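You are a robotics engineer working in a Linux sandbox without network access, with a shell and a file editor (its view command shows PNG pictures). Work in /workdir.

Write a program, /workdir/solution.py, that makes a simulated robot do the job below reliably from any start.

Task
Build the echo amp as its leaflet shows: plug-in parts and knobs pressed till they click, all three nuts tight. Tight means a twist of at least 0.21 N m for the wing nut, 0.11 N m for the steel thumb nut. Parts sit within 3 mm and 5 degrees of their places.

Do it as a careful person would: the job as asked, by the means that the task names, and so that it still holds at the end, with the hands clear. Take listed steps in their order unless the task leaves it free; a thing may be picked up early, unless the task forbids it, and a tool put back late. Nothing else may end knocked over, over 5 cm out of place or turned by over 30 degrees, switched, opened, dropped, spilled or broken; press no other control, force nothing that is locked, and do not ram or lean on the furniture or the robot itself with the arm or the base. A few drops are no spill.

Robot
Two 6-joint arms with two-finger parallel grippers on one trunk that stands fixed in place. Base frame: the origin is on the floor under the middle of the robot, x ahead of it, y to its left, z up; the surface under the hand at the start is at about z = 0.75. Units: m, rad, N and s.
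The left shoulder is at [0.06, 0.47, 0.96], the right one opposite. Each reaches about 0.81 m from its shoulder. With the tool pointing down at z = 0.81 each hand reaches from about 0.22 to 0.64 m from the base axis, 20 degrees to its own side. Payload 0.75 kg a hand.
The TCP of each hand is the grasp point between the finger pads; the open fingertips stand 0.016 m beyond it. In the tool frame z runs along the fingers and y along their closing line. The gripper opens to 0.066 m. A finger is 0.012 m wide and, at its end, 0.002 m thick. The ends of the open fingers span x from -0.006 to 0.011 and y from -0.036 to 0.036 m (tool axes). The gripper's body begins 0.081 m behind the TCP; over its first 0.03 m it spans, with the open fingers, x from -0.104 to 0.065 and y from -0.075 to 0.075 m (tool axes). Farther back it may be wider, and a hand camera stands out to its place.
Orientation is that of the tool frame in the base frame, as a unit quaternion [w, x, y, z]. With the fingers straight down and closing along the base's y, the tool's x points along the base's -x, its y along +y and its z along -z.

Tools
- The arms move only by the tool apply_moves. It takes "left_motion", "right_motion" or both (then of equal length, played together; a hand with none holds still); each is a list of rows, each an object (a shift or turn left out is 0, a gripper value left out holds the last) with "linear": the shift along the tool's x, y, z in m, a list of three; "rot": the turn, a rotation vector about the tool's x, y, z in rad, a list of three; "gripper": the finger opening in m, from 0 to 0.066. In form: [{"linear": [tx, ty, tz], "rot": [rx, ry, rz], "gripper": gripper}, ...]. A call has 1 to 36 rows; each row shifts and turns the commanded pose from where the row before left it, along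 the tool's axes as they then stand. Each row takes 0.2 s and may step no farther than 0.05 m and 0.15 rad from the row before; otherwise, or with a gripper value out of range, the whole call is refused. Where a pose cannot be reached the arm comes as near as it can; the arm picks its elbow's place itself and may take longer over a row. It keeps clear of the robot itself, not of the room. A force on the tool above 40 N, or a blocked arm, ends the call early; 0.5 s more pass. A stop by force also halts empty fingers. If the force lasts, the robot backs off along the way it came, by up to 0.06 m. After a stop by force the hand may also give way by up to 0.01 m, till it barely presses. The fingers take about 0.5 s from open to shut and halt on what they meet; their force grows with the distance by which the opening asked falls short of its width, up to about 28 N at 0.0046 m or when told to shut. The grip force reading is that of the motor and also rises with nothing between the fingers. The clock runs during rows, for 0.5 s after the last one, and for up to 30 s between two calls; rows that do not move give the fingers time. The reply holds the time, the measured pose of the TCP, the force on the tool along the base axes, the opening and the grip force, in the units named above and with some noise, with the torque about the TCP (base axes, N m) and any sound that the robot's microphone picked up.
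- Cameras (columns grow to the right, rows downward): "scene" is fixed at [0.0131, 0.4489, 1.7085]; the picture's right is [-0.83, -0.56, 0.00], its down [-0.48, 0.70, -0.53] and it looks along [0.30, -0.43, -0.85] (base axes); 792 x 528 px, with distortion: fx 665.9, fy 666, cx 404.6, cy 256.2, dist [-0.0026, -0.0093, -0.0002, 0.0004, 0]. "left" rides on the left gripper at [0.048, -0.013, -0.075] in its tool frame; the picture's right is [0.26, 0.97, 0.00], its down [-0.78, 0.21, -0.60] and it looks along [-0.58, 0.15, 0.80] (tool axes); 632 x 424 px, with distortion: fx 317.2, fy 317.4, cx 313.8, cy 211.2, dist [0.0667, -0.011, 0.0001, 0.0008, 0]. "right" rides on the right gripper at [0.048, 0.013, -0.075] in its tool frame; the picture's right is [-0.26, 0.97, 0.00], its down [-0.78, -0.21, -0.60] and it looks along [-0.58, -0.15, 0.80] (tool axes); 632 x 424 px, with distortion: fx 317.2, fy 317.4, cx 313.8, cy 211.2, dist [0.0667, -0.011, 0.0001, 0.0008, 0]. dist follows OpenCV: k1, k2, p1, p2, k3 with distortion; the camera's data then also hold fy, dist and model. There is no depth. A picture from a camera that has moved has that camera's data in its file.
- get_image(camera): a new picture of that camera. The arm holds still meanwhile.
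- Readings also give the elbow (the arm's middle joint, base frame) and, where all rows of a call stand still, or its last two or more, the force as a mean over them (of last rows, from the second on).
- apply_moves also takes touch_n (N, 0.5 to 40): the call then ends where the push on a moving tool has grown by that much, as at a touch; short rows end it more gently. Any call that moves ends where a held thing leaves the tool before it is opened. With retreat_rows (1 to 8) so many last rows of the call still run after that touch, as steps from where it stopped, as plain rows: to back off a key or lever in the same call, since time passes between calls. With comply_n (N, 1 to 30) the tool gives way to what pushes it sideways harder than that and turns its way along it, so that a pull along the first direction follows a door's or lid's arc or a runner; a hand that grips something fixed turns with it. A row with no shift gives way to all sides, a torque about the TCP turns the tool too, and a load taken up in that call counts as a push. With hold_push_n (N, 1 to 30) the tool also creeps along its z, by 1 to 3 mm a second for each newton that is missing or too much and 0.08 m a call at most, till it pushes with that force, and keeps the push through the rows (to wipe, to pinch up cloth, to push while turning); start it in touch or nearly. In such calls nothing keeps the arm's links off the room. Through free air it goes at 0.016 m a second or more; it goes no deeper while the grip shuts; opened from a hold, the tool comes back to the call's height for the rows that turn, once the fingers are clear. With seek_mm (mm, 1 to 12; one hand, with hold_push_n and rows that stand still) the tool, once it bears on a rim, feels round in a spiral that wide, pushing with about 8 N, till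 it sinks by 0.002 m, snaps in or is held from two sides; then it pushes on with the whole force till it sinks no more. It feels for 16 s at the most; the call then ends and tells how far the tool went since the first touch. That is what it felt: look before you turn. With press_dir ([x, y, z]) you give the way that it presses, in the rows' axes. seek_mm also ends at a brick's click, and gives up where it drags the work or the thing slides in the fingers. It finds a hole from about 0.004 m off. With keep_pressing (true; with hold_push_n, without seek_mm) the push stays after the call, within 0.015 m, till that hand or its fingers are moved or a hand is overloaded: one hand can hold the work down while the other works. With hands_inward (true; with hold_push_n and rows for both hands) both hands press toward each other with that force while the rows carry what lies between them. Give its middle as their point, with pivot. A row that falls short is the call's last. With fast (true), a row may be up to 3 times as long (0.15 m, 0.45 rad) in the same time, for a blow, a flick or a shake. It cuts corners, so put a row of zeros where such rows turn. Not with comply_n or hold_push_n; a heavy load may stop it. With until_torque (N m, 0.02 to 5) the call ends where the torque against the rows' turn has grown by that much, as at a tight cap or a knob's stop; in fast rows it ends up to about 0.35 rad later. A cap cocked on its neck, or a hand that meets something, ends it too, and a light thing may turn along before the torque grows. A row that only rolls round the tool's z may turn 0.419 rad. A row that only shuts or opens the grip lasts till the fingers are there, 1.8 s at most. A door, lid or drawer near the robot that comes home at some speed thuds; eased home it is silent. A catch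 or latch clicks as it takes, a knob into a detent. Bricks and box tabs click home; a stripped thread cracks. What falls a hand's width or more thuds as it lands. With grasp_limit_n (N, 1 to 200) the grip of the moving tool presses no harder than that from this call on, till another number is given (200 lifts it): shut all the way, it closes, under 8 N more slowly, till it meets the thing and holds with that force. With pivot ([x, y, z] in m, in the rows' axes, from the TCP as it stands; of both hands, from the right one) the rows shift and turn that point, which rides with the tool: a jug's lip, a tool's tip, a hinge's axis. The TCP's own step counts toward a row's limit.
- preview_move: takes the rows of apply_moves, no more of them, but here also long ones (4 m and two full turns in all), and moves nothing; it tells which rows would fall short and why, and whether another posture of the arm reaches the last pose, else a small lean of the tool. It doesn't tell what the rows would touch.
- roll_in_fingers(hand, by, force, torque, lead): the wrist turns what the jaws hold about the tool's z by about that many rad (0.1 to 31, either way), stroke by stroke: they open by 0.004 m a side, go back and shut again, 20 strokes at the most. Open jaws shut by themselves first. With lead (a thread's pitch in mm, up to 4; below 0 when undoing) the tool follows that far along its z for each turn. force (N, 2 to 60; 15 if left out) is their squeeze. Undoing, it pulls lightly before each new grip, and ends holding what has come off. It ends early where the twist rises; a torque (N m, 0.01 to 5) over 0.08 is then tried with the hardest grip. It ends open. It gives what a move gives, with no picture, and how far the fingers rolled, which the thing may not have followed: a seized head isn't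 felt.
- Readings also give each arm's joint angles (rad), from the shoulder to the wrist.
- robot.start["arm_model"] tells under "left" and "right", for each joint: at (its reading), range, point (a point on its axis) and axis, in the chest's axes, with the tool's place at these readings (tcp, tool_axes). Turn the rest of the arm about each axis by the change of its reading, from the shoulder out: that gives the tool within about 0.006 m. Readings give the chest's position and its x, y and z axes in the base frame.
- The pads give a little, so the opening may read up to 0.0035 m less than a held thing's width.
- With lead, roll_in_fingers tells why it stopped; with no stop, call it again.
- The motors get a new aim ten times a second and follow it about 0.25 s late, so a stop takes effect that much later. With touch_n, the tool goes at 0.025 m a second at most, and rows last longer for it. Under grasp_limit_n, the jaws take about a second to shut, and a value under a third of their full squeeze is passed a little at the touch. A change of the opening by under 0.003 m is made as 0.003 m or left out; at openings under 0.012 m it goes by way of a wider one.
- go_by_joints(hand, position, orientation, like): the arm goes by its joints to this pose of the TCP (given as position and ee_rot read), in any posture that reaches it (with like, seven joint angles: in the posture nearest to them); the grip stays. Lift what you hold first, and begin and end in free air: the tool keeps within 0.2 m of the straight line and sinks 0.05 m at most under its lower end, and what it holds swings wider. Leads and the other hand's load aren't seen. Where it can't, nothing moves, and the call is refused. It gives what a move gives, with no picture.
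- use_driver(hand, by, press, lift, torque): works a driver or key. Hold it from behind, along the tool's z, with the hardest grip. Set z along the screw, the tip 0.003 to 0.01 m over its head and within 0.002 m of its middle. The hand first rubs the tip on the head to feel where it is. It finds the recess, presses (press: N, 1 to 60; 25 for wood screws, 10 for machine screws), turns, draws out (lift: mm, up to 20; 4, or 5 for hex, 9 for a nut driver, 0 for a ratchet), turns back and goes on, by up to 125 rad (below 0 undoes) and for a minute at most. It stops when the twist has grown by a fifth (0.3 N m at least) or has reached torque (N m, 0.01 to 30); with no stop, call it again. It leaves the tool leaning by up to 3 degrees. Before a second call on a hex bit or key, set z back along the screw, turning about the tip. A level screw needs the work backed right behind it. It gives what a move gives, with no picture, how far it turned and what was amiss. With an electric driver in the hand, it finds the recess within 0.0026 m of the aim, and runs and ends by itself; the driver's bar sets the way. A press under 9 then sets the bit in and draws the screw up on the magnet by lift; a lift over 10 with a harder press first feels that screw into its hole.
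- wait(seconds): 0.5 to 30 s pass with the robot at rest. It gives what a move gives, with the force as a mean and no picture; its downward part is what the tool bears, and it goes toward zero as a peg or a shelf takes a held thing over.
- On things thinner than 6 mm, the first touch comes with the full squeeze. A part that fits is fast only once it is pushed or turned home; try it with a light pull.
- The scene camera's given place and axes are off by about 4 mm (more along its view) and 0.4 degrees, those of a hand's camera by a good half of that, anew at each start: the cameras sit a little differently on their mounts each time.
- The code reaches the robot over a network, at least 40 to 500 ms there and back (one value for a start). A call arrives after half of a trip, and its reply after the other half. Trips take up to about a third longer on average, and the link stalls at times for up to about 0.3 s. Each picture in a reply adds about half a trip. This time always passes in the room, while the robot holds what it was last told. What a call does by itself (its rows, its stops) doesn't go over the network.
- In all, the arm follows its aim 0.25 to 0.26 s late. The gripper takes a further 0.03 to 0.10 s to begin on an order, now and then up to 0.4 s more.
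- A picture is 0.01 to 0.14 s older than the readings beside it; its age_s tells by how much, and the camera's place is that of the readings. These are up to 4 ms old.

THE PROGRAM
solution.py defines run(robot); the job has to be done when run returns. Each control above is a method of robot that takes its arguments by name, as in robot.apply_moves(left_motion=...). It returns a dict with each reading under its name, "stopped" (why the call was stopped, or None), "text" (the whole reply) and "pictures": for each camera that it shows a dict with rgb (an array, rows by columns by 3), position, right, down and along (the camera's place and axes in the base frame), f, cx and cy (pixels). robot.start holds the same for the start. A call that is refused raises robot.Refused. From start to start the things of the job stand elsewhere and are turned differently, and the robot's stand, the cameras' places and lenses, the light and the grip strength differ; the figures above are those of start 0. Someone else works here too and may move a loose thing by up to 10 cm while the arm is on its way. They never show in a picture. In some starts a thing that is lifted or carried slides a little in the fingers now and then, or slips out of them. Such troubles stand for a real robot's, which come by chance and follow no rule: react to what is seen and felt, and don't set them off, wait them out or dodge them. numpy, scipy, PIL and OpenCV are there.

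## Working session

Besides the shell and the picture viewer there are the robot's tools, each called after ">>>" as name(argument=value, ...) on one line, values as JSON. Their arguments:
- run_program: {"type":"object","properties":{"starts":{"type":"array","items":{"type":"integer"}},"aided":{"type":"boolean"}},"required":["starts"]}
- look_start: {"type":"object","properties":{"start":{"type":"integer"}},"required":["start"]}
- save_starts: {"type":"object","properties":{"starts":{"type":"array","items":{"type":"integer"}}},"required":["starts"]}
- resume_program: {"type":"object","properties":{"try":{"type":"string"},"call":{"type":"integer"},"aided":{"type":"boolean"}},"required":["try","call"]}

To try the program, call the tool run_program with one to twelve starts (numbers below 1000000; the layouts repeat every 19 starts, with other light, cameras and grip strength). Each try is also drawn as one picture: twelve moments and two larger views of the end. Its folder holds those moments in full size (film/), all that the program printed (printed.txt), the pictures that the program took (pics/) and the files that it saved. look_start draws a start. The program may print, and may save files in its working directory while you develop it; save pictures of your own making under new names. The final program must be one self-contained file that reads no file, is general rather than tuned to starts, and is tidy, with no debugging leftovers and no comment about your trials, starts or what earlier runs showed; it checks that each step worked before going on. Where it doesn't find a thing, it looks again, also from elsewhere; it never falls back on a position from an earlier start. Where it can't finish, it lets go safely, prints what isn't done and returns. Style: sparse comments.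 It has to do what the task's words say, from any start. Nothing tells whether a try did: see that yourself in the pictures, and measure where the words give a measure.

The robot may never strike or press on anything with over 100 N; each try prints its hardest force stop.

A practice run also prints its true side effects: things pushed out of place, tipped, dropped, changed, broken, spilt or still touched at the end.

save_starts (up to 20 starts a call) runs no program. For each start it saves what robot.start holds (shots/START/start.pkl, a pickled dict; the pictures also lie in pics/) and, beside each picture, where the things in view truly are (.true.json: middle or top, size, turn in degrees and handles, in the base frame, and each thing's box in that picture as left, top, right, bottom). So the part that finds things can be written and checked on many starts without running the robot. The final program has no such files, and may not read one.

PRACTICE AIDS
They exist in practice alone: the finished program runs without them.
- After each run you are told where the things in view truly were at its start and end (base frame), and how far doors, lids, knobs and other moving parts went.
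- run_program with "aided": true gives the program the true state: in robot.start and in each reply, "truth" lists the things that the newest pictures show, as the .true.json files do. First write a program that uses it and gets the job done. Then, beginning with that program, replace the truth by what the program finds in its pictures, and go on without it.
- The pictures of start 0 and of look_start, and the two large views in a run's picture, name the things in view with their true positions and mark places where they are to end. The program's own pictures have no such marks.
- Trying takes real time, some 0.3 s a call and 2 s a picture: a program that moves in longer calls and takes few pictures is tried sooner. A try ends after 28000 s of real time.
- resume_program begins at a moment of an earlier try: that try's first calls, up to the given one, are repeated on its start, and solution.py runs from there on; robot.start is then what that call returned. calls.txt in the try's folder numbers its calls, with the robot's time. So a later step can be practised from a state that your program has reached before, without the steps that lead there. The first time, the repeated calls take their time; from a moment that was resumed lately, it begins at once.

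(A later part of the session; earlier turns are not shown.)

>>> run_program(starts=[210,211,212,213,214,215,216,217,218,225,226,227], aided=true)

```text
start 210: the program ran to its end; ended at 2706 s after 1857 calls; force stops 0; side effects: none; picture: runs/065_start210/film.png
truly, at the start (base frame, m): amplifier chassis middle [0.47, 0.07, 0.786], turned -94.0 degrees; ring transformer middle [0.318, 0.172, 0.763], turned 83.0 degrees; clamp disc middle [0.32, 0.277, 0.754], turned 170.0 degrees; main board middle [0.489, -0.134, 0.764], turned -92.0 degrees; tone board middle [0.402, -0.305, 0.772], turned -1.0 degrees; amplifier hood middle [0.47, 0.344, 0.795], turned -95.0 degrees; wing nut middle [0.282, 0.361, 0.757], turned 53.0 degrees; capacitor middle [0.503, -0.407, 0.758], turned -17.0 degrees; capacitor middle [0.415, -0.365, 0.758], turned 134.0 degrees; heat sink middle [0.313, -0.241, 0.757], turned 54.0 degrees; relay middle [0.59, -0.277, 0.758], turned 67.0 degrees; blue player module middle [0.367, -0.086, 0.769], turned -91.0 degrees; red radio module middle [0.366, -0.131, 0.769], turned -91.0 degrees; flat fuse middle [0.62, -0.206, 0.753], turned 120.0 degrees; steel thumb nut middle [0.284, -0.419, 0.755], turned 71.0 degrees; steel thumb nut middle [0.318, 0.031, 0.755], turned 78.0 degrees
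truly, at the end (base frame, m): amplifier chassis middle [0.316, 0.123, 0.786], turned -82.0 degrees; amplifier hood middle [0.316, 0.123, 0.802], turned -81.0 degrees; steel thumb nut middle [0.313, 0.034, 0.816], turned -81.0 degrees; amplifier knob middle [0.279, 0.061, 0.821], turned 10.0 degrees; amplifier knob middle [0.273, 0.098, 0.821], turned -15.0 degrees; short white lead middle [0.313, -0.485, 0.752]; short white lead middle [0.395, -0.485, 0.752]; narrow white plug middle [0.334, -0.571, 0.753], turned 93.0 degrees; wide white plug middle [0.374, -0.572, 0.754], turned -90.0 degrees; narrow white plug middle [0.416, -0.571, 0.753], turned 93.0 degrees; short white lead middle [0.477, -0.485, 0.752]; wide white plug middle [0.456, -0.572, 0.754], turned -90.0 degrees; narrow white plug middle [0.498, -0.571, 0.753], turned 93.0 degrees; green handset middle [0.508, -0.682, 0.831], turned -90.0 degrees; wide black plug middle [0.538, -0.572, 0.754], turned -90.0 degrees; short black lead middle [0.559, -0.484, 0.752]
#217 v19 s3 the clamp disc is not in the fingers as it was [check_grip:1969 < lift:2166 < fetch:2177]
#1490 v169 s16 the amp is not where it was [screw:2328 < fill:2440 < work:2470]
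undone 0 wall 37 cpu 163

start 211: the program ran to its end; ended at 2567 s after 1735 calls; force stops 0; side effects: none; picture: runs/065_start211/film.png
truly, at the start (base frame, m): amplifier chassis middle [0.477, 0.076, 0.786], turned -91.0 degrees; ring transformer middle [0.308, 0.159, 0.763], turned 76.0 degrees; clamp disc middle [0.375, 0.258, 0.754], turned -113.0 degrees; main board middle [0.491, -0.127, 0.764], turned -86.0 degrees; tone board middle [0.326, -0.288, 0.772], turned 88.0 degrees; amplifier hood middle [0.446, 0.42, 0.795], turned 94.0 degrees; wing nut middle [0.465, 0.25, 0.757], turned 121.0 degrees; capacitor middle [0.558, -0.266, 0.758], turned -174.0 degrees; capacitor middle [0.285, -0.352, 0.758], turned 50.0 degrees; heat sink middle [0.432, -0.284, 0.757], turned -163.0 degrees; relay middle [0.544, -0.333, 0.758], turned 80.0 degrees; blue player module middle [0.295, -0.086, 0.769], turned -86.0 degrees; red radio module middle [0.299, -0.131, 0.769], turned -86.0 degrees; flat fuse middle [0.311, 0.031, 0.753], turned -166.0 degrees; steel thumb nut middle [0.35, -0.403, 0.755], turned -132.0 degrees; steel thumb nut middle [0.662, -0.366, 0.755], turned 173.0 degrees
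truly, at the end (base frame, m): amplifier chassis middle [0.319, 0.072, 0.786], turned -85.0 degrees; amplifier hood middle [0.319, 0.071, 0.802], turned -85.0 degrees; steel thumb nut middle [0.311, -0.017, 0.816], turned 88.0 degrees; steel thumb nut middle [0.294, 0.158, 0.816], turned 155.0 degrees; amplifier knob middle [0.278, 0.011, 0.821], turned 75.0 degrees; amplifier knob middle [0.274, 0.049, 0.821], turned -150.0 degrees; amplifier knob middle [0.267, 0.124, 0.821], turned -68.0 degrees; amplifier knob middle [0.271, 0.087, 0.821], turned -60.0 degrees; short white lead middle [0.313, -0.485, 0.752]; short white lead middle [0.395, -0.485, 0.752]; narrow white plug middle [0.334, -0.571, 0.753], turned 93.0 degrees; wide white plug middle [0.292, -0.572, 0.754], turned -90.0 degrees; wide white plug middle [0.374, -0.572, 0.754], turned -90.0 degrees; narrow white plug middle [0.416, -0.571, 0.753], turned 93.0 degrees; short white lead middle [0.477, -0.485, 0.752]; wide white plug middle [0.456, -0.572, 0.754], turned -90.0 degrees
#973 v119 s14 the grip missed the hood [take:1956 < lift:2164 < fetch:2177 < ins]
undone 0 wall 33 cpu 152

start 212: the program ran to its end; ended at 2160 s after 1687 calls; force stops 1, the hardest at 40 N; side effects: none; picture: runs/065_start212/film.png
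truly, at the start (base frame, m): amplifier chassis middle [0.527, 0.0, 0.786], turned -90.0 degrees; ring transformer middle [0.377, 0.013, 0.763], turned -146.0 degrees; clamp disc middle [0.354, 0.256, 0.754], turned 36.0 degrees; main board middle [0.563, -0.178, 0.764], turned -90.0 degrees; tone board middle [0.418, -0.391, 0.772], turned 99.0 degrees; amplifier hood middle [0.524, 0.23, 0.795], turned -90.0 degrees; wing nut middle [0.44, 0.427, 0.757], turned -153.0 degrees; capacitor middle [0.388, -0.098, 0.758], turned -142.0 degrees; capacitor middle [0.475, -0.279, 0.758], turned -126.0 degrees; heat sink middle [0.509, -0.35, 0.757], turned 110.0 degrees; relay middle [0.572, -0.277, 0.758], turned 102.0 degrees; blue player module middle [0.395, -0.185, 0.769], turned -107.0 degrees; red radio module middle [0.382, -0.228, 0.769], turned -107.0 degrees; flat fuse middle [0.681, -0.227, 0.753], turned 171.0 degrees; steel thumb nut middle [0.638, -0.433, 0.755], turned 168.0 degrees; steel thumb nut middle [0.637, -0.254, 0.755], turned 65.0 degrees
truly, at the end (base frame, m): amplifier chassis middle [0.362, 0.029, 0.786], turned -85.0 degrees; amplifier hood middle [0.362, 0.028, 0.802], turned -85.0 degrees; steel thumb nut middle [0.354, -0.06, 0.816], turned 115.0 degrees; steel thumb nut middle [0.338, 0.115, 0.816], turned 14.0 degrees; amplifier knob middle [0.318, 0.006, 0.821], turned -137.0 degrees; amplifier knob middle [0.31, 0.082, 0.821], turned 79.0 degrees; amplifier knob middle [0.314, 0.044, 0.821], turned 96.0 degrees; amplifier knob middle [0.321, -0.032, 0.821], turned -173.0 degrees; short white lead middle [0.363, -0.535, 0.752]; short white lead middle [0.445, -0.535, 0.752]; wide white plug middle [0.342, -0.622, 0.754],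 turned -90.0 degrees; narrow white plug middle [0.384, -0.621, 0.753], turned 93.0 degrees; wide white plug middle [0.424, -0.622, 0.754], turned -90.0 degrees; narrow white plug middle [0.466, -0.621, 0.753], turned 93.0 degrees; short white lead middle [0.527, -0.535, 0.752]; wide white plug middle [0.506, -0.622, 0.754], turned -90.0 degrees
#169 v13 s2 the ring transformer is not where it was [lose:1610 < check:1941 < take:1944 < lif]
undone 0 wall 32 cpu 169

start 213: the program ran to its end; ended at 2013 s after 1612 calls; force stops 0; side effects: none; picture: runs/065_start213/film.png
truly, at the start (base frame, m): amplifier chassis middle [0.442, -0.03, 0.786], turned -88.0 degrees; ring transformer middle [0.339, 0.162, 0.763], turned -15.0 degrees; clamp disc middle [0.31, 0.283, 0.754], turned 98.0 degrees; main board middle [0.524, -0.254, 0.764], turned -86.0 degrees; tone board middle [0.591, -0.453, 0.772], turned 98.0 degrees; amplifier hood middle [0.459, 0.225, 0.795], turned -91.0 degrees; wing nut middle [0.584, 0.219, 0.757], turned 106.0 degrees; capacitor middle [0.323, -0.131, 0.758], turned 48.0 degrees; capacitor middle [0.598, -0.287, 0.758], turned 45.0 degrees; heat sink middle [0.437, -0.39, 0.757], turned -167.0 degrees; relay middle [0.329, -0.223, 0.758], turned 87.0 degrees; blue player module middle [0.388, -0.224, 0.769], turned -92.0 degrees; red radio module middle [0.386, -0.269, 0.769], turned -92.0 degrees; flat fuse middle [0.319, -0.36, 0.753], turned -77.0 degrees; steel thumb nut middle [0.54, -0.111, 0.755], turned -130.0 degrees; amplifier knob middle [0.397, 0.389, 0.758], turned -52.0 degrees
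truly, at the end (base frame, m): amplifier chassis middle [0.322, 0.007, 0.786], turned -90.0 degrees; amplifier hood middle [0.322, 0.007, 0.802], turned -90.0 degrees; steel thumb nut middle [0.306, 0.095, 0.816], turned -144.0 degrees; steel thumb nut middle [0.306, -0.081, 0.816], turned 14.0 degrees; amplifier knob middle [0.276, 0.027, 0.821], turned -25.0 degrees; amplifier knob middle [0.276, -0.049, 0.821], turned -71.0 degrees; amplifier knob middle [0.276, -0.011, 0.821], turned -76.0 degrees; amplifier knob middle [0.276, 0.065, 0.821], turned 19.0 degrees; short white lead middle [0.313, -0.585, 0.752]; short white lead middle [0.395, -0.585, 0.752]; short white lead middle [0.477, -0.585, 0.752]; narrow white plug middle [0.334, -0.671, 0.753], turned 93.0 degrees; wide white plug middle [0.292, -0.672, 0.754], turned -90.0 degrees; wide white plug middle [0.374, -0.672, 0.754], turned -90.0 degrees; narrow white plug middle [0.416, -0.671, 0.753], turned 93.0 degrees; module holder middle [0.384, -0.27, 0.754], turned -92.0 degrees

undone 0 wall 30 cpu 148

start 214: the program ran to its end; ended at 1910 s after 1564 calls; force stops 0; side effects: none; picture: runs/065_start214/film.png
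truly, at the start (base frame, m): amplifier chassis middle [0.453, 0.072, 0.786], turned -90.0 degrees; ring transformer middle [0.33, 0.153, 0.763], turned -103.0 degrees; clamp disc middle [0.351, 0.318, 0.754], turned -145.0 degrees; main board middle [0.525, -0.117, 0.764], turned -91.0 degrees; tone board middle [0.529, -0.234, 0.772], turned 170.0 degrees; amplifier hood middle [0.473, 0.327, 0.795], turned -90.0 degrees; wing nut middle [0.549, 0.142, 0.757], turned 84.0 degrees; capacitor middle [0.29, -0.153, 0.758], turned -123.0 degrees; capacitor middle [0.474, -0.306, 0.758], turned -31.0 degrees; heat sink middle [0.306, -0.33, 0.757], turned 77.0 degrees; relay middle [0.542, -0.334, 0.758], turned -122.0 degrees; blue player module middle [0.357, -0.093, 0.769], turned -78.0 degrees; red radio module middle [0.367, -0.137, 0.769], turned -78.0 degrees; flat fuse middle [0.297, -0.107, 0.753], turned 132.0 degrees; steel thumb nut middle [0.377, -0.336, 0.755], turned 119.0 degrees; steel thumb nut middle [0.274, -0.193, 0.755], turned 27.0 degrees
truly, at the end (base frame, m): amplifier chassis middle [0.304, 0.064, 0.786], turned -85.0 degrees; amplifier hood middle [0.304, 0.065, 0.802], turned -85.0 degrees; steel thumb nut middle [0.295, -0.025, 0.816], turned -27.0 degrees; steel thumb nut middle [0.281, 0.151, 0.816], turned -121.0 degrees; amplifier knob middle [0.254, 0.118, 0.821], turned -20.0 degrees; amplifier knob middle [0.263, 0.004, 0.821], turned -172.0 degrees; amplifier knob middle [0.26, 0.042, 0.821], turned -69.0 degrees; amplifier knob middle [0.257, 0.08, 0.821], turned 64.0 degrees; short white lead middle [0.313, -0.485, 0.752]; short white lead middle [0.395, -0.485, 0.752]; narrow white plug middle [0.334, -0.571, 0.753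], turned 93.0 degrees; wide white plug middle [0.374, -0.572, 0.754], turned -90.0 degrees; narrow white plug middle [0.416, -0.571, 0.753], turned 93.0 degrees; short white lead middle [0.477, -0.485, 0.752]; wide white plug middle [0.456, -0.572, 0.754], turned -90.0 degrees; narrow white plug middle [0.498, -0.571, 0.753], turned 93.0 degrees
#191 v15 s3 the clamp disc is not where it was [lose:1610 < check:1941 < take:1946 < lif]
undone 0 wall 29 cpu 140

start 215: the program ran to its end; ended at 2137 s after 1582 calls; force stops 0; side effects: none; picture: runs/065_start215/film.png
truly, at the start (base frame, m): amplifier chassis middle [0.504, -0.016, 0.786], turned -99.0 degrees; ring transformer middle [0.36, 0.205, 0.763], turned -21.0 degrees; clamp disc middle [0.489, 0.401, 0.754], turned -152.0 degrees; main board middle [0.556, -0.227, 0.764], turned -94.0 degrees; tone board middle [0.369, -0.483, 0.775], turned 94.0 degrees; amplifier hood middle [0.533, 0.239, 0.795], turned -91.0 degrees; wing nut middle [0.416, 0.334, 0.757], turned 25.0 degrees; capacitor middle [0.552, -0.429, 0.758], turned -139.0 degrees; capacitor middle [0.498, -0.348, 0.758], turned -6.0 degrees; heat sink middle [0.677, -0.468, 0.757], turned -121.0 degrees; relay middle [0.435, -0.444, 0.758], turned -157.0 degrees; blue player module middle [0.366, -0.234, 0.769], turned -64.0 degrees; red radio module middle [0.386, -0.274, 0.769], turned -64.0 degrees; flat fuse middle [0.33, -0.404, 0.753], turned -6.0 degrees; steel thumb nut middle [0.488, -0.171, 0.755], turned 86.0 degrees; steel thumb nut middle [0.386, -0.369, 0.755], turned -94.0 degrees
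truly, at the end (base frame, m): amplifier chassis middle [0.369, 0.004, 0.786], turned -93.0 degrees; amplifier hood middle [0.369, 0.003, 0.802], turned -93.0 degrees; steel thumb nut middle [0.358, 0.092, 0.816], turned -95.0 degrees; steel thumb nut middle [0.348, -0.083, 0.816], turned 116.0 degrees; amplifier knob middle [0.326, 0.064, 0.821], turned -116.0 degrees; amplifier knob middle [0.324, 0.026, 0.821], turned -60.0 degrees; amplifier knob middle [0.321, -0.012, 0.821], turned 17.0 degrees; amplifier knob middle [0.319, -0.05, 0.821], turned -4.0 degrees; short white lead middle [0.363, -0.585, 0.752]; short white lead middle [0.445, -0.585, 0.752]; wide white plug middle [0.342, -0.671, 0.754], turned -90.0 degrees; narrow white plug middle [0.384, -0.671, 0.753], turned 93.0 degrees; wide white plug middle [0.424, -0.671, 0.754], turned -90.0 degrees; module holder middle [0.382, -0.277, 0.754], turned -63.0 degrees; short white lead middle [0.527, -0.585, 0.752]; narrow white plug middle [0.466, -0.671, 0.753], turned 93.0 degrees

undone 0 wall 30 cpu 136

start 216: the program ran to its end; ended at 1990 s after 1526 calls; force stops 0; side effects: none; picture: runs/065_start216/film.png
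truly, at the start (base frame, m): amplifier chassis middle [0.518, 0.074, 0.786], turned -97.0 degrees; ring transformer middle [0.369, 0.096, 0.763], turned 37.0 degrees; clamp disc middle [0.351, 0.293, 0.754], turned -75.0 degrees; main board middle [0.547, -0.133, 0.764], turned -84.0 degrees; tone board middle [0.403, -0.304, 0.775], turned -64.0 degrees; amplifier hood middle [0.499, 0.351, 0.795], turned -105.0 degrees; wing nut middle [0.366, 0.515, 0.757], turned -127.0 degrees; capacitor middle [0.571, -0.406, 0.758], turned -89.0 degrees; capacitor middle [0.553, -0.286, 0.758], turned 56.0 degrees; heat sink middle [0.666, -0.349, 0.757], turned -10.0 degrees; relay middle [0.608, -0.36, 0.758], turned 32.0 degrees; blue player module middle [0.393, -0.135, 0.769], turned -86.0 degrees; red radio module middle [0.396, -0.18, 0.769], turned -86.0 degrees; flat fuse middle [0.695, -0.258, 0.753], turned 141.0 degrees; steel thumb nut middle [0.446, -0.094, 0.755], turned 135.0 degrees; steel thumb nut middle [0.664, -0.196, 0.755], turned -121.0 degrees
truly, at the end (base frame, m): amplifier chassis middle [0.366, 0.038, 0.786], turned -89.0 degrees; amplifier hood middle [0.367, 0.039, 0.802], turned -89.0 degrees; steel thumb nut middle [0.352, -0.05, 0.816], turned -22.0 degrees; steel thumb nut middle [0.348, 0.126, 0.816], turned 10.0 degrees; amplifier knob middle [0.32, 0.019, 0.821], turned 165.0 degrees; amplifier knob middle [0.32, 0.057, 0.821], turned 23.0 degrees; amplifier knob middle [0.321, -0.019, 0.821], turned -43.0 degrees; amplifier knob middle [0.319, 0.095, 0.821], turned -82.0 degrees; short white lead middle [0.363, -0.485, 0.752]; wide white plug middle [0.342, -0.571, 0.754], turned -90.0 degrees; narrow white plug middle [0.384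, -0.571, 0.753], turned 93.0 degrees; short white lead middle [0.445, -0.485, 0.752]; wide white plug middle [0.424, -0.571, 0.754], turned -90.0 degrees; short white lead middle [0.527, -0.485, 0.752]; green handset middle [0.558, -0.682, 0.831], turned -90.0 degrees; wide black plug middle [0.588, -0.571, 0.754], turned -90.0 degrees

undone 0 wall 29 cpu 125

start 217: the program ran to its end; ended at 2163 s after 1481 calls; force stops 0; side effects: none; picture: runs/065_start217/film.png
truly, at the start (base frame, m): amplifier chassis middle [0.463, 0.06, 0.786], turned -88.0 degrees; ring transformer middle [0.308, 0.195, 0.763], turned -32.0 degrees; clamp disc middle [0.302, 0.328, 0.754], turned -61.0 degrees; main board middle [0.489, -0.137, 0.764], turned -89.0 degrees; tone board middle [0.61, -0.268, 0.772], turned 113.0 degrees; amplifier hood middle [0.483, 0.332, 0.795], turned -90.0 degrees; wing nut middle [0.376, 0.361, 0.757], turned 13.0 degrees; capacitor middle [0.325, -0.363, 0.758], turned 49.0 degrees; capacitor middle [0.378, -0.299, 0.758], turned -107.0 degrees; heat sink middle [0.395, -0.38, 0.757], turned 96.0 degrees; relay middle [0.485, -0.244, 0.758], turned -154.0 degrees; blue player module middle [0.342, -0.133, 0.769], turned -101.0 degrees; red radio module middle [0.333, -0.177, 0.769], turned -101.0 degrees; flat fuse middle [0.529, -0.257, 0.753], turned -120.0 degrees; steel thumb nut middle [0.407, -0.076, 0.755], turned 117.0 degrees; steel thumb nut middle [0.526, -0.326, 0.755], turned 55.0 degrees
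truly, at the end (base frame, m): amplifier chassis middle [0.316, 0.03, 0.786], turned -83.0 degrees; amplifier hood middle [0.316, 0.03, 0.802], turned -83.0 degrees; steel thumb nut middle [0.289, 0.116, 0.816], turned 157.0 degrees; steel thumb nut middle [0.311, -0.059, 0.816], turned -97.0 degrees; amplifier knob middle [0.272, 0.006, 0.821], turned 20.0 degrees; amplifier knob middle [0.277, -0.032, 0.821], turned 13.0 degrees; amplifier knob middle [0.263, 0.082, 0.821], turned -102.0 degrees; amplifier knob middle [0.268, 0.044, 0.821], turned -7.0 degrees; short white lead middle [0.313, -0.485, 0.752]; short white lead middle [0.395, -0.485, 0.752]; narrow white plug middle [0.334, -0.571, 0.753], turned 93.0 degrees; wide white plug middle [0.292, -0.572, 0.754], turned -90.0 degrees; wide white plug middle [0.374, -0.572, 0.754], turned -90.0 degrees; narrow white plug middle [0.416, -0.571, 0.753], turned 93.0 degrees; short white lead middle [0.477, -0.485, 0.752]; wide white plug middle [0.456, -0.572, 0.754], turned -90.0 degrees

undone 0 wall 30 cpu 128

start 218: the program ran to its end; ended at 2205 s after 1580 calls; force stops 1, the hardest at 40 N; side effects: none; picture: runs/065_start218/film.png
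truly, at the start (base frame, m): amplifier chassis middle [0.478, 0.045, 0.786], turned -87.0 degrees; ring transformer middle [0.336, 0.19, 0.763], turned -171.0 degrees; clamp disc middle [0.312, 0.301, 0.754], turned -58.0 degrees; main board middle [0.532, -0.214, 0.764], turned -89.0 degrees; tone board middle [0.432, -0.158, 0.783], turned 87.0 degrees; amplifier hood middle [0.478, 0.319, 0.795], turned -86.0 degrees; wing nut middle [0.361, 0.079, 0.757], turned 25.0 degrees; capacitor middle [0.278, -0.278, 0.758], turned 40.0 degrees; capacitor middle [0.383, -0.327, 0.758], turned -173.0 degrees; heat sink middle [0.472, -0.312, 0.757], turned -172.0 degrees; relay middle [0.641, -0.319, 0.758], turned -98.0 degrees; blue player module middle [0.367, -0.081, 0.769], turned -89.0 degrees; red radio module middle [0.368, -0.126, 0.769], turned -89.0 degrees; flat fuse middle [0.315, -0.218, 0.753], turned 115.0 degrees; steel thumb nut middle [0.477, -0.229, 0.755], turned 175.0 degrees; steel thumb nut middle [0.463, -0.145, 0.755], turned 84.0 degrees
truly, at the end (base frame, m): amplifier chassis middle [0.314, 0.09, 0.786], turned -82.0 degrees; amplifier hood middle [0.314, 0.089, 0.802], turned -82.0 degrees; steel thumb nut middle [0.31, 0.0, 0.816], turned -153.0 degrees; steel thumb nut middle [0.285, 0.175, 0.816], turned 65.0 degrees; amplifier knob middle [0.26, 0.14, 0.821], turned 113.0 degrees; amplifier knob middle [0.271, 0.065, 0.821], turned 122.0 degrees; amplifier knob middle [0.276, 0.027, 0.821], turned -166.0 degrees; amplifier knob middle [0.266, 0.103, 0.821], turned -45.0 degrees; short white lead middle [0.313, -0.535, 0.752]; short white lead middle [0.395, -0.535, 0.752]; narrow white plug middle [0.334, -0.621, 0.753], turned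 93.0 degrees; wide white plug middle [0.292, -0.621, 0.754], turned -90.0 degrees; wide white plug middle [0.374, -0.621, 0.754], turned -90.0 degrees; short white lead middle [0.477, -0.535, 0.752]; narrow white plug middle [0.416, -0.621, 0.753], turned 93.0 degrees; wide white plug middle [0.456, -0.621, 0.754], turned -90.0 degrees

undone 0 wall 32 cpu 135

start 225: the program ran to its end; ended at 959 s after 640 calls; force stops 0; side effects: none; picture: runs/065_start225/film.png
truly, at the start (base frame, m): amplifier chassis middle [0.439, -0.086, 0.786], turned 91.0 degrees; ring transformer middle [0.313, -0.043, 0.763], turned -111.0 degrees; clamp disc middle [0.317, 0.175, 0.754], turned -107.0 degrees; main board middle [0.516, -0.28, 0.764], turned -80.0 degrees; tone board middle [0.349, -0.402, 0.777], turned -89.0 degrees; amplifier hood middle [0.465, 0.14, 0.795], turned -86.0 degrees; wing nut middle [0.623, 0.191, 0.757], turned -170.0 degrees; capacitor middle [0.278, -0.155, 0.758], turned -46.0 degrees; capacitor middle [0.285, -0.36, 0.758], turned -61.0 degrees; heat sink middle [0.422, -0.425, 0.757], turned 12.0 degrees; relay middle [0.56, -0.393, 0.758], turned 52.0 degrees; blue player module middle [0.363, -0.257, 0.769], turned -102.0 degrees; red radio module middle [0.353, -0.301, 0.769], turned -102.0 degrees; flat fuse middle [0.608, -0.304, 0.753], turned 13.0 degrees; steel thumb nut middle [0.363, -0.57, 0.755], turned -10.0 degrees; steel thumb nut middle [0.513, -0.515, 0.755], turned -55.0 degrees
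truly, at the end (base frame, m): amplifier chassis middle [0.319, 0.007, 0.786], turned 90.0 degrees; ring transformer middle [0.289, -0.056, 0.77], turned 22.0 degrees; clamp disc middle [0.289, -0.056, 0.787], turned -118.0 degrees; main board middle [0.516, -0.28, 0.764], turned -80.0 degrees; tone board middle [0.349, -0.402, 0.777], turned -89.0 degrees; amplifier hood middle [0.503, 0.208, 0.795], turned 45.0 degrees; capacitor middle [0.293, -0.259, 0.758], turned -1.0 degrees; capacitor middle [0.285, -0.36, 0.758], turned -61.0 degrees; heat sink middle [0.422, -0.425, 0.757], turned 12.0 degrees; relay middle [0.56, -0.393, 0.758], turned 52.0 degrees; blue player module middle [0.363, -0.257, 0.769], turned -102.0 degrees; red radio module middle [0.353, -0.301, 0.769], turned -102.0 degrees; flat fuse middle [0.608, -0.304, 0.753], turned 13.0 degrees; steel thumb nut middle [0.363, -0.57, 0.755], turned -10.0 degrees; steel thumb nut middle [0.513, -0.515, 0.755], turned -55.0 degrees; amplifier knob middle [0.664, 0.379, 0.758], turned 90.0 degrees
#372 v33 s4 the knob is not where it was [lose:1610 < check:1941 < take:1944 < lif]
#438 v33 s4 no way to bring the wing nut to its place [lift:2156 < fetch:2177 < insert:2239 < f]
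#503 v33 s4 no wing nut is in sight [pick:2425 < fill:2433 < work:2470]
#568 v33 s4 no wing nut is in sight [pick:2425 < fill:2433 < work:2470]
#633 v33 s4 no wing nut is in sight [pick:2425 < fill:2433 < work:2470]
undone 17 wall 20 cpu 200

start 226: the program ran to its end; ended at 2515 s after 1711 calls; force stops 0; side effects: none; picture: runs/065_start226/film.png
truly, at the start (base frame, m): amplifier chassis middle [0.454, -0.015, 0.786], turned -101.0 degrees; ring transformer middle [0.31, 0.021, 0.763], turned 6.0 degrees; clamp disc middle [0.469, 0.393, 0.754], turned 159.0 degrees; main board middle [0.497, -0.221, 0.764], turned -103.0 degrees; tone board middle [0.363, -0.296, 0.772], turned 171.0 degrees; amplifier hood middle [0.461, 0.237, 0.795], turned -86.0 degrees; wing nut middle [0.632, 0.268, 0.757], turned 142.0 degrees; capacitor middle [0.425, -0.478, 0.758], turned -10.0 degrees; capacitor middle [0.616, -0.305, 0.758], turned -45.0 degrees; heat sink middle [0.347, -0.4, 0.757], turned 133.0 degrees; relay middle [0.569, -0.284, 0.758], turned 109.0 degrees; blue player module middle [0.312, -0.104, 0.769], turned -108.0 degrees; red radio module middle [0.299, -0.146, 0.769], turned -108.0 degrees; flat fuse middle [0.342, -0.516, 0.753], turned 71.0 degrees; steel thumb nut middle [0.596, -0.357, 0.755], turned -53.0 degrees; steel thumb nut middle [0.533, -0.363, 0.755], turned -48.0 degrees
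truly, at the end (base frame, m): amplifier chassis middle [0.338, 0.042, 0.786], turned -93.0 degrees; amplifier hood middle [0.338, 0.041, 0.802], turned -93.0 degrees; steel thumb nut middle [0.327, 0.13, 0.816], turned -129.0 degrees; steel thumb nut middle [0.317, -0.045, 0.816], turned 161.0 degrees; amplifier knob middle [0.295, 0.101, 0.821], turned 38.0 degrees; amplifier knob middle [0.289, -0.013, 0.821], turned -168.0 degrees; amplifier knob middle [0.291, 0.025, 0.821], turned 117.0 degrees; amplifier knob middle [0.293, 0.063, 0.821], turned -30.0 degrees; short white lead middle [0.313, -0.585, 0.752]; short white lead middle [0.395, -0.585, 0.752]; short white lead middle [0.477, -0.585, 0.752]; narrow white plug middle [0.334, -0.671, 0.753], turned 93.0 degrees; wide white plug middle [0.374, -0.672, 0.754], turned -90.0 degrees; wide white plug middle [0.292, -0.672, 0.754], turned -90.0 degrees; narrow white plug middle [0.416, -0.671, 0.753], turned 93.0 degrees; wide white plug middle [0.456, -0.672, 0.754], turned -90.0 degrees

undone 0 wall 34 cpu 152

start 227: the program ran to its end; ended at 2728 s after 1776 calls; force stops 0; side effects: none; picture: runs/065_start227/film.png
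truly, at the start (base frame, m): amplifier chassis middle [0.451, 0.135, 0.786], turned -104.0 degrees; ring transformer middle [0.399, 0.53, 0.763], turned 4.0 degrees; clamp disc middle [0.311, 0.122, 0.754], turned -167.0 degrees; main board middle [0.513, -0.078, 0.764], turned -90.0 degrees; tone board middle [0.322, -0.024, 0.772], turned 92.0 degrees; amplifier hood middle [0.473, 0.377, 0.795], turned -90.0 degrees; wing nut middle [0.309, 0.371, 0.757], turned 116.0 degrees; capacitor middle [0.379, -0.348, 0.758], turned -107.0 degrees; capacitor middle [0.442, -0.207, 0.758], turned -147.0 degrees; heat sink middle [0.322, -0.214, 0.757], turned -76.0 degrees; relay middle [0.519, -0.24, 0.758], turned -68.0 degrees; blue player module middle [0.376, -0.044, 0.769], turned -95.0 degrees; red radio module middle [0.372, -0.089, 0.769], turned -95.0 degrees; flat fuse middle [0.466, -0.136, 0.753], turned -116.0 degrees; steel thumb nut middle [0.649, -0.211, 0.755], turned -175.0 degrees; steel thumb nut middle [0.583, -0.167, 0.755], turned -27.0 degrees
truly, at the end (base frame, m): amplifier chassis middle [0.33, 0.104, 0.786], turned -99.0 degrees; amplifier hood middle [0.33, 0.104, 0.802], turned -99.0 degrees; steel thumb nut middle [0.3, 0.02, 0.816], turned 131.0 degrees; steel thumb nut middle [0.328, 0.194, 0.816], turned -61.0 degrees; amplifier knob middle [0.275, 0.055, 0.821], turned -106.0 degrees; amplifier knob middle [0.281, 0.093, 0.821], turned -56.0 degrees; amplifier knob middle [0.293, 0.168, 0.821], turned -146.0 degrees; amplifier knob middle [0.287, 0.131, 0.821], turned -51.0 degrees; narrow white plug middle [0.334, -0.521, 0.753], turned 93.0 degrees; wide white plug middle [0.292, -0.522, 0.754], turned -90.0 degrees; short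 white lead middle [0.313, -0.435, 0.752]; wide white plug middle [0.374, -0.522, 0.754], turned -90.0 degrees; short white lead middle [0.395, -0.435, 0.752]; narrow white plug middle [0.416, -0.521, 0.753], turned 93.0 degrees; wide white plug middle [0.456, -0.522, 0.754], turned -90.0 degrees; green handset middle [0.508, -0.632, 0.831], turned -90.0 degrees
#1684 v201 s20 no knob is in sight [pick:2425 < fill:2433 < work:2470]
undone 0 wall 36 cpu 170
```

```bash
cd /workdir; grep -E "BAD|hard|Error" /tmp/d2.txt | head -40; wc -l /tmp/d2.txt; ls runs | tail -15; df -h /workdir | tail -1
```

```text
174 [470. 101.] 179 berth 28.6 27.0   hard ['tone r32>32(12)']
198 [533. 145.] -92 berth 25.9 18.0   hard ['main r24>24(12)']
204 [426.  80.] -6 berth 30.0 28.6   hard ['main r24>24(12)']
205 [451.  10.] -92 berth 6.3 6.2  BAD ['fuse U FAILED!!!'] 
212 [510.  39.] -83 berth 49.7 26.1 HOOD  hard ['main r24>24(12)']
217 [366. 117.] 11 berth 27.3 26.0   hard ['main r32>32(19)']
221 [514. 121.] -89 berth 24.5 20.8   hard ['main r24>24(12)']
224 [434. -83.] -83 berth 16.0 7.8 HOOD BAD ['wing U knob:l0>0 knob:l8>8 U FAILED!!!'] 
231 [431. -21.] -6 berth 25.2 22.8   hard ['hood l32>32(10)']
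238 [450.  78.] 94 berth 19.3 16.2   hard ['main r18>18(11)']
244 [462.   3.] 91 berth 15.3 11.8  BAD ['capa U FAILED!!!'] 
257 [370.  79.] -4 berth 24.5 23.6   hard ['main r24>24(11)']
258 [478. 101.] -88 berth 14.6 13.0   hard ['main r16>16(10)']
266 [501. 137.] -85 berth 23.8 19.3   hard ['main r24>24(12)']
120 /tmp/d2.txt
064_start207
064_start208
064_start209
065_start210
065_start211
065_start212
065_start213
065_start214
065_start215
065_start216
065_start217
065_start218
065_start225
065_start226
065_start227
/dev/vda        252G   38G   44G  47% /
```

```bash
cd /workdir; wc -l dev/src/*; ls runs/065_start225; grep -vE "^\s*$" runs/065_start225/log.txt | cut -c1-220 | head -120
```

```text
   257 dev/src/p1_geom.py
   299 dev/src/p2_parts.py
   245 dev/src/p3_vision.py
    83 dev/src/p4_filter.py
   249 dev/src/p5_arm.py
   142 dev/src/p6_room.py
   217 dev/src/p7_find.py
   364 dev/src/p8_world.py
   479 dev/src/p9_bench.py
   166 dev/src/pA_job.py
  2501 total
calls.txt
f1.state
f2.state
f3.state
f4.state
f5.state
film
film.png
joints.log
log.txt
pics
printed.txt
s1_0.state
s2_0.state
s3_0.state
s4_0.state
s4_1.state
s4_2.state
s4_3.state
s4_4.state
solution.py
tour1.pkl
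tour2.pkl
tour3.pkl
tour4.pkl
tour5.pkl
tour6.pkl
views
|hood 1.54* 0.47 0.24|main 1.35* 0.16 0.16|tone 1.11* 0.18 0.16|ring 1.39* 0.16 0.14|heat 1.61* 0.74 0.63|clam 1.58* 0.61 0.59|blue 1.14* 0.43 0.42|red  1.13* 0.33 0.29|rela 1.57* 0.45 0.30|capa 1.34* 1.32* 0.68 0.60|fus
SAVED s1_0 call 120 t 187.0
   berth [-110.    0.    0.] 22.8 ['ring transformer', 'capacitor']
PLAN ring transformer left grip 1 56 tilt 8 at [314. -42. 750.] stop (array([390., 320., 750.]), 0) 4.1
  v0 l|ring  0.85/83 1.9 0.2
  v1 l|ring  0.87/90 0.5 0.1
  v2 l|ring  0.97/94 0.8 0.2
  v3 l top capacitor [-0.52] 0.76
PLAN capacitor right grip 27 16.0 tilt 0 at [ 289. -146.  758.] stop (array([ 290., -247.,  758.]), 90) 3.6
  v4 r|capac 0.99/79 1.0 0.3
  v5 r|capac 0.95/75 0.0 0.1
  v6 r|capac 0.98/92 6.3 0.1
  v7 r|chass 0.83/283 0.7 0.2
   haul right [-110.    0.   -0.] [0. 0. 0.] 7.9
  v8 r|chass 0.84/288 1.1 0.8
   haul right [-60.  -2.  -0.] [ 0.   0.  -0.9] 7.9
  v9 r|chass 0.85/288 1.1 1.0
   haul right [-13.   2.  -0.] [-0.  -0.   0.3] 7.9
  v10 r|chass 0.86/291 0.6 0.6
   haul right [-3.  3. -0.] [-0.  -0.   1.1] 7.9
  v11 r|chass 0.89/526 0.4 0.1
   berth [-10.  90.   0.] 21.7 ['hood']
PLAN clamp disc left grip 0 16 tilt 0 at [316. 176. 750.] stop (array([490., 360., 750.]), 0) 4.5
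  v12 l|clamp 0.87/93 0.5 0.5
  v13 l|clamp 0.90/96 0.2 0.1
  v14 l|clamp 0.88/114 1.6 0.3
PLAN knob left grip 0 19 tilt 0 at [477. 295. 750.] stop (array([560., 350., 750.]), 0) 3.5
  v15 l|knob 0.95/105 1.1 0.4
  v16 l|knob 0.96/105 0.1 0.0
  v17 l|knob 1.00/122 0.7 0.1
PLAN hood left grip 0 9 tilt 0 at [465. 142. 750.] stop (array([500., 210., 750.]), 0) 3.9
  v18 l|hood 0.94/83 1.6 0.4
  v19 l|hood 0.95/96 6.4 1.8
   slid 4.2 9.2
  v20 l|hood 0.95/151 1.4 0.2
  v21 r|chass 0.82/286 0.2 0.2
   haul right [-10.  90.   0.] [ 0. -0. -0.] 7.9
  v22 r|chass 0.83/280 1.1 0.5
   haul right [-0. 40.  1.] [ 0.   0.1 -0.2] 7.9
  v23 r|chass 0.86/290 1.1 0.6
   haul right [ 3. -5.  1.] [ 0.   0.1 -0.3] 7.9
  v24 r|chass 0.90/538 0.3 0.1
   berth [0. 0. 0.] 12.4 []
SAVED s2_0 call 312 t 410.7
===== 2 ring transformer
PLAN ring transformer left grip 0 56 tilt 0 at [390. 320. 750.] stop None 0.2
  v25 l|ring  0.89/107 0.8 0.1
  v26 l|chass 0.96/222 0.8 0.1|ring  0.98/116 0.4 0.2
  v27 l|chass 0.87/248 1.0 0.1|ring  0.98/116 0.2 0.1
   enter 0 0 [ 0.26 47.9 ] [ 0.81 41.5 ] [0. 0. 0.] [ 1.4 -2.3  1.7]
   press 3 [  4.4 -10.7  10.3] -0.0 
   seat [1.17 0.63]
  v28 l|chass 0.92/455 0.9 0.1|ring  0.96/110 0.4 0.0
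   left True [0.3  0.08]
SAVED s3_0 call 339 t 453.3
===== 3 clamp disc
PLAN clamp disc left grip 0 16 tilt 0 at [489. 359. 750.] stop None 0.3
  v29 l|clamp 0.89/93 0.9 0.6
  v30 l|chass 0.95/298 0.4 0.0|clamp 0.89/94 0.7 1.7
  v31 l|chass 0.92/238 0.8 0.0|clamp 0.85/90 0.2 0.2
   enter 0 1 [ 0.65 21.87] [ 0.88 15.98] [0. 0. 0.] [ 1.3 -3.2  3.7]
   press 3 [  5.4 -11.9  12.9] -0.9 
   seat [0.59 1.01]
  v32 l|chass 0.93/342 0.9 0.0|clamp 0.97/120 0.8 0.1
   left True [0.79 0.02]
SAVED s4_0 call 366 t 493.9
===== 4 wing nut
PLAN knob left grip 3 19 tilt 16 at [613. 327. 750.] stop (array([430., 330., 750.]), 0) 4.1
FAIL Failed('the knob is not where it was') lose:1610 < check:1941 < take:1944 < lift:2164 < clear_away:2124 < unblock:2144 < lift:2151 < fetch:2177 < insert:2239 < fill:2438 < work:2470
SAVED f1 call 372 t 525.9
Setback: the knob is not where it was.
|knob 1.51* 0.84 0.76 0.47 0.42SAVED s4_1 call 438 t 624.3
===== 4 wing nut
FAIL Failed('no way to bring the wing nut to its place') lift:2156 < fetch:2177 < insert:2239 < fill:2438 < work:2470
SAVED f2 call 438 t 624.3
Setback: no way to bring the wing nut to its place.
|wing 0.80 0.77 0.73 0.66 0.57 0.57 0.49|wing 0.80 0.77 0.73 0.66 0.57 0.57 0.49SAVED s4_2 call 503 t 733.4
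===== 4 wing nut
FAIL Failed('no wing nut is in sight') pick:2425 < fill:2433 < work:2470
SAVED f3 call 503 t 733.4
Setback: no wing nut is in sight.
|wing 0.76 0.74 0.74 0.68 0.53 0.45 0.42|wing 0.76 0.74 0.74 0.68 0.53 0.45 0.42SAVED s4_3 call 568 t 838.2
===== 4 wing nut
FAIL Failed('no wing nut is in sight') pick:2425 < fill:2433 < work:2470
SAVED f4 call 568 t 838.2
Setback: no wing nut is in sight.
|wing 0.78 0.73 0.72 0.71 0.66 0.49 0.44|wing 0.78 0.73 0.72 0.71 0.66 0.49 0.44SAVED s4_4 call 633 t 949.8
===== 4 wing nut
FAIL Failed('no wing nut is in sight') pick:2425 < fill:2433 < work:2470
SAVED f5 call 633 t 949.8
Setback: no wing nut is in sight.
```

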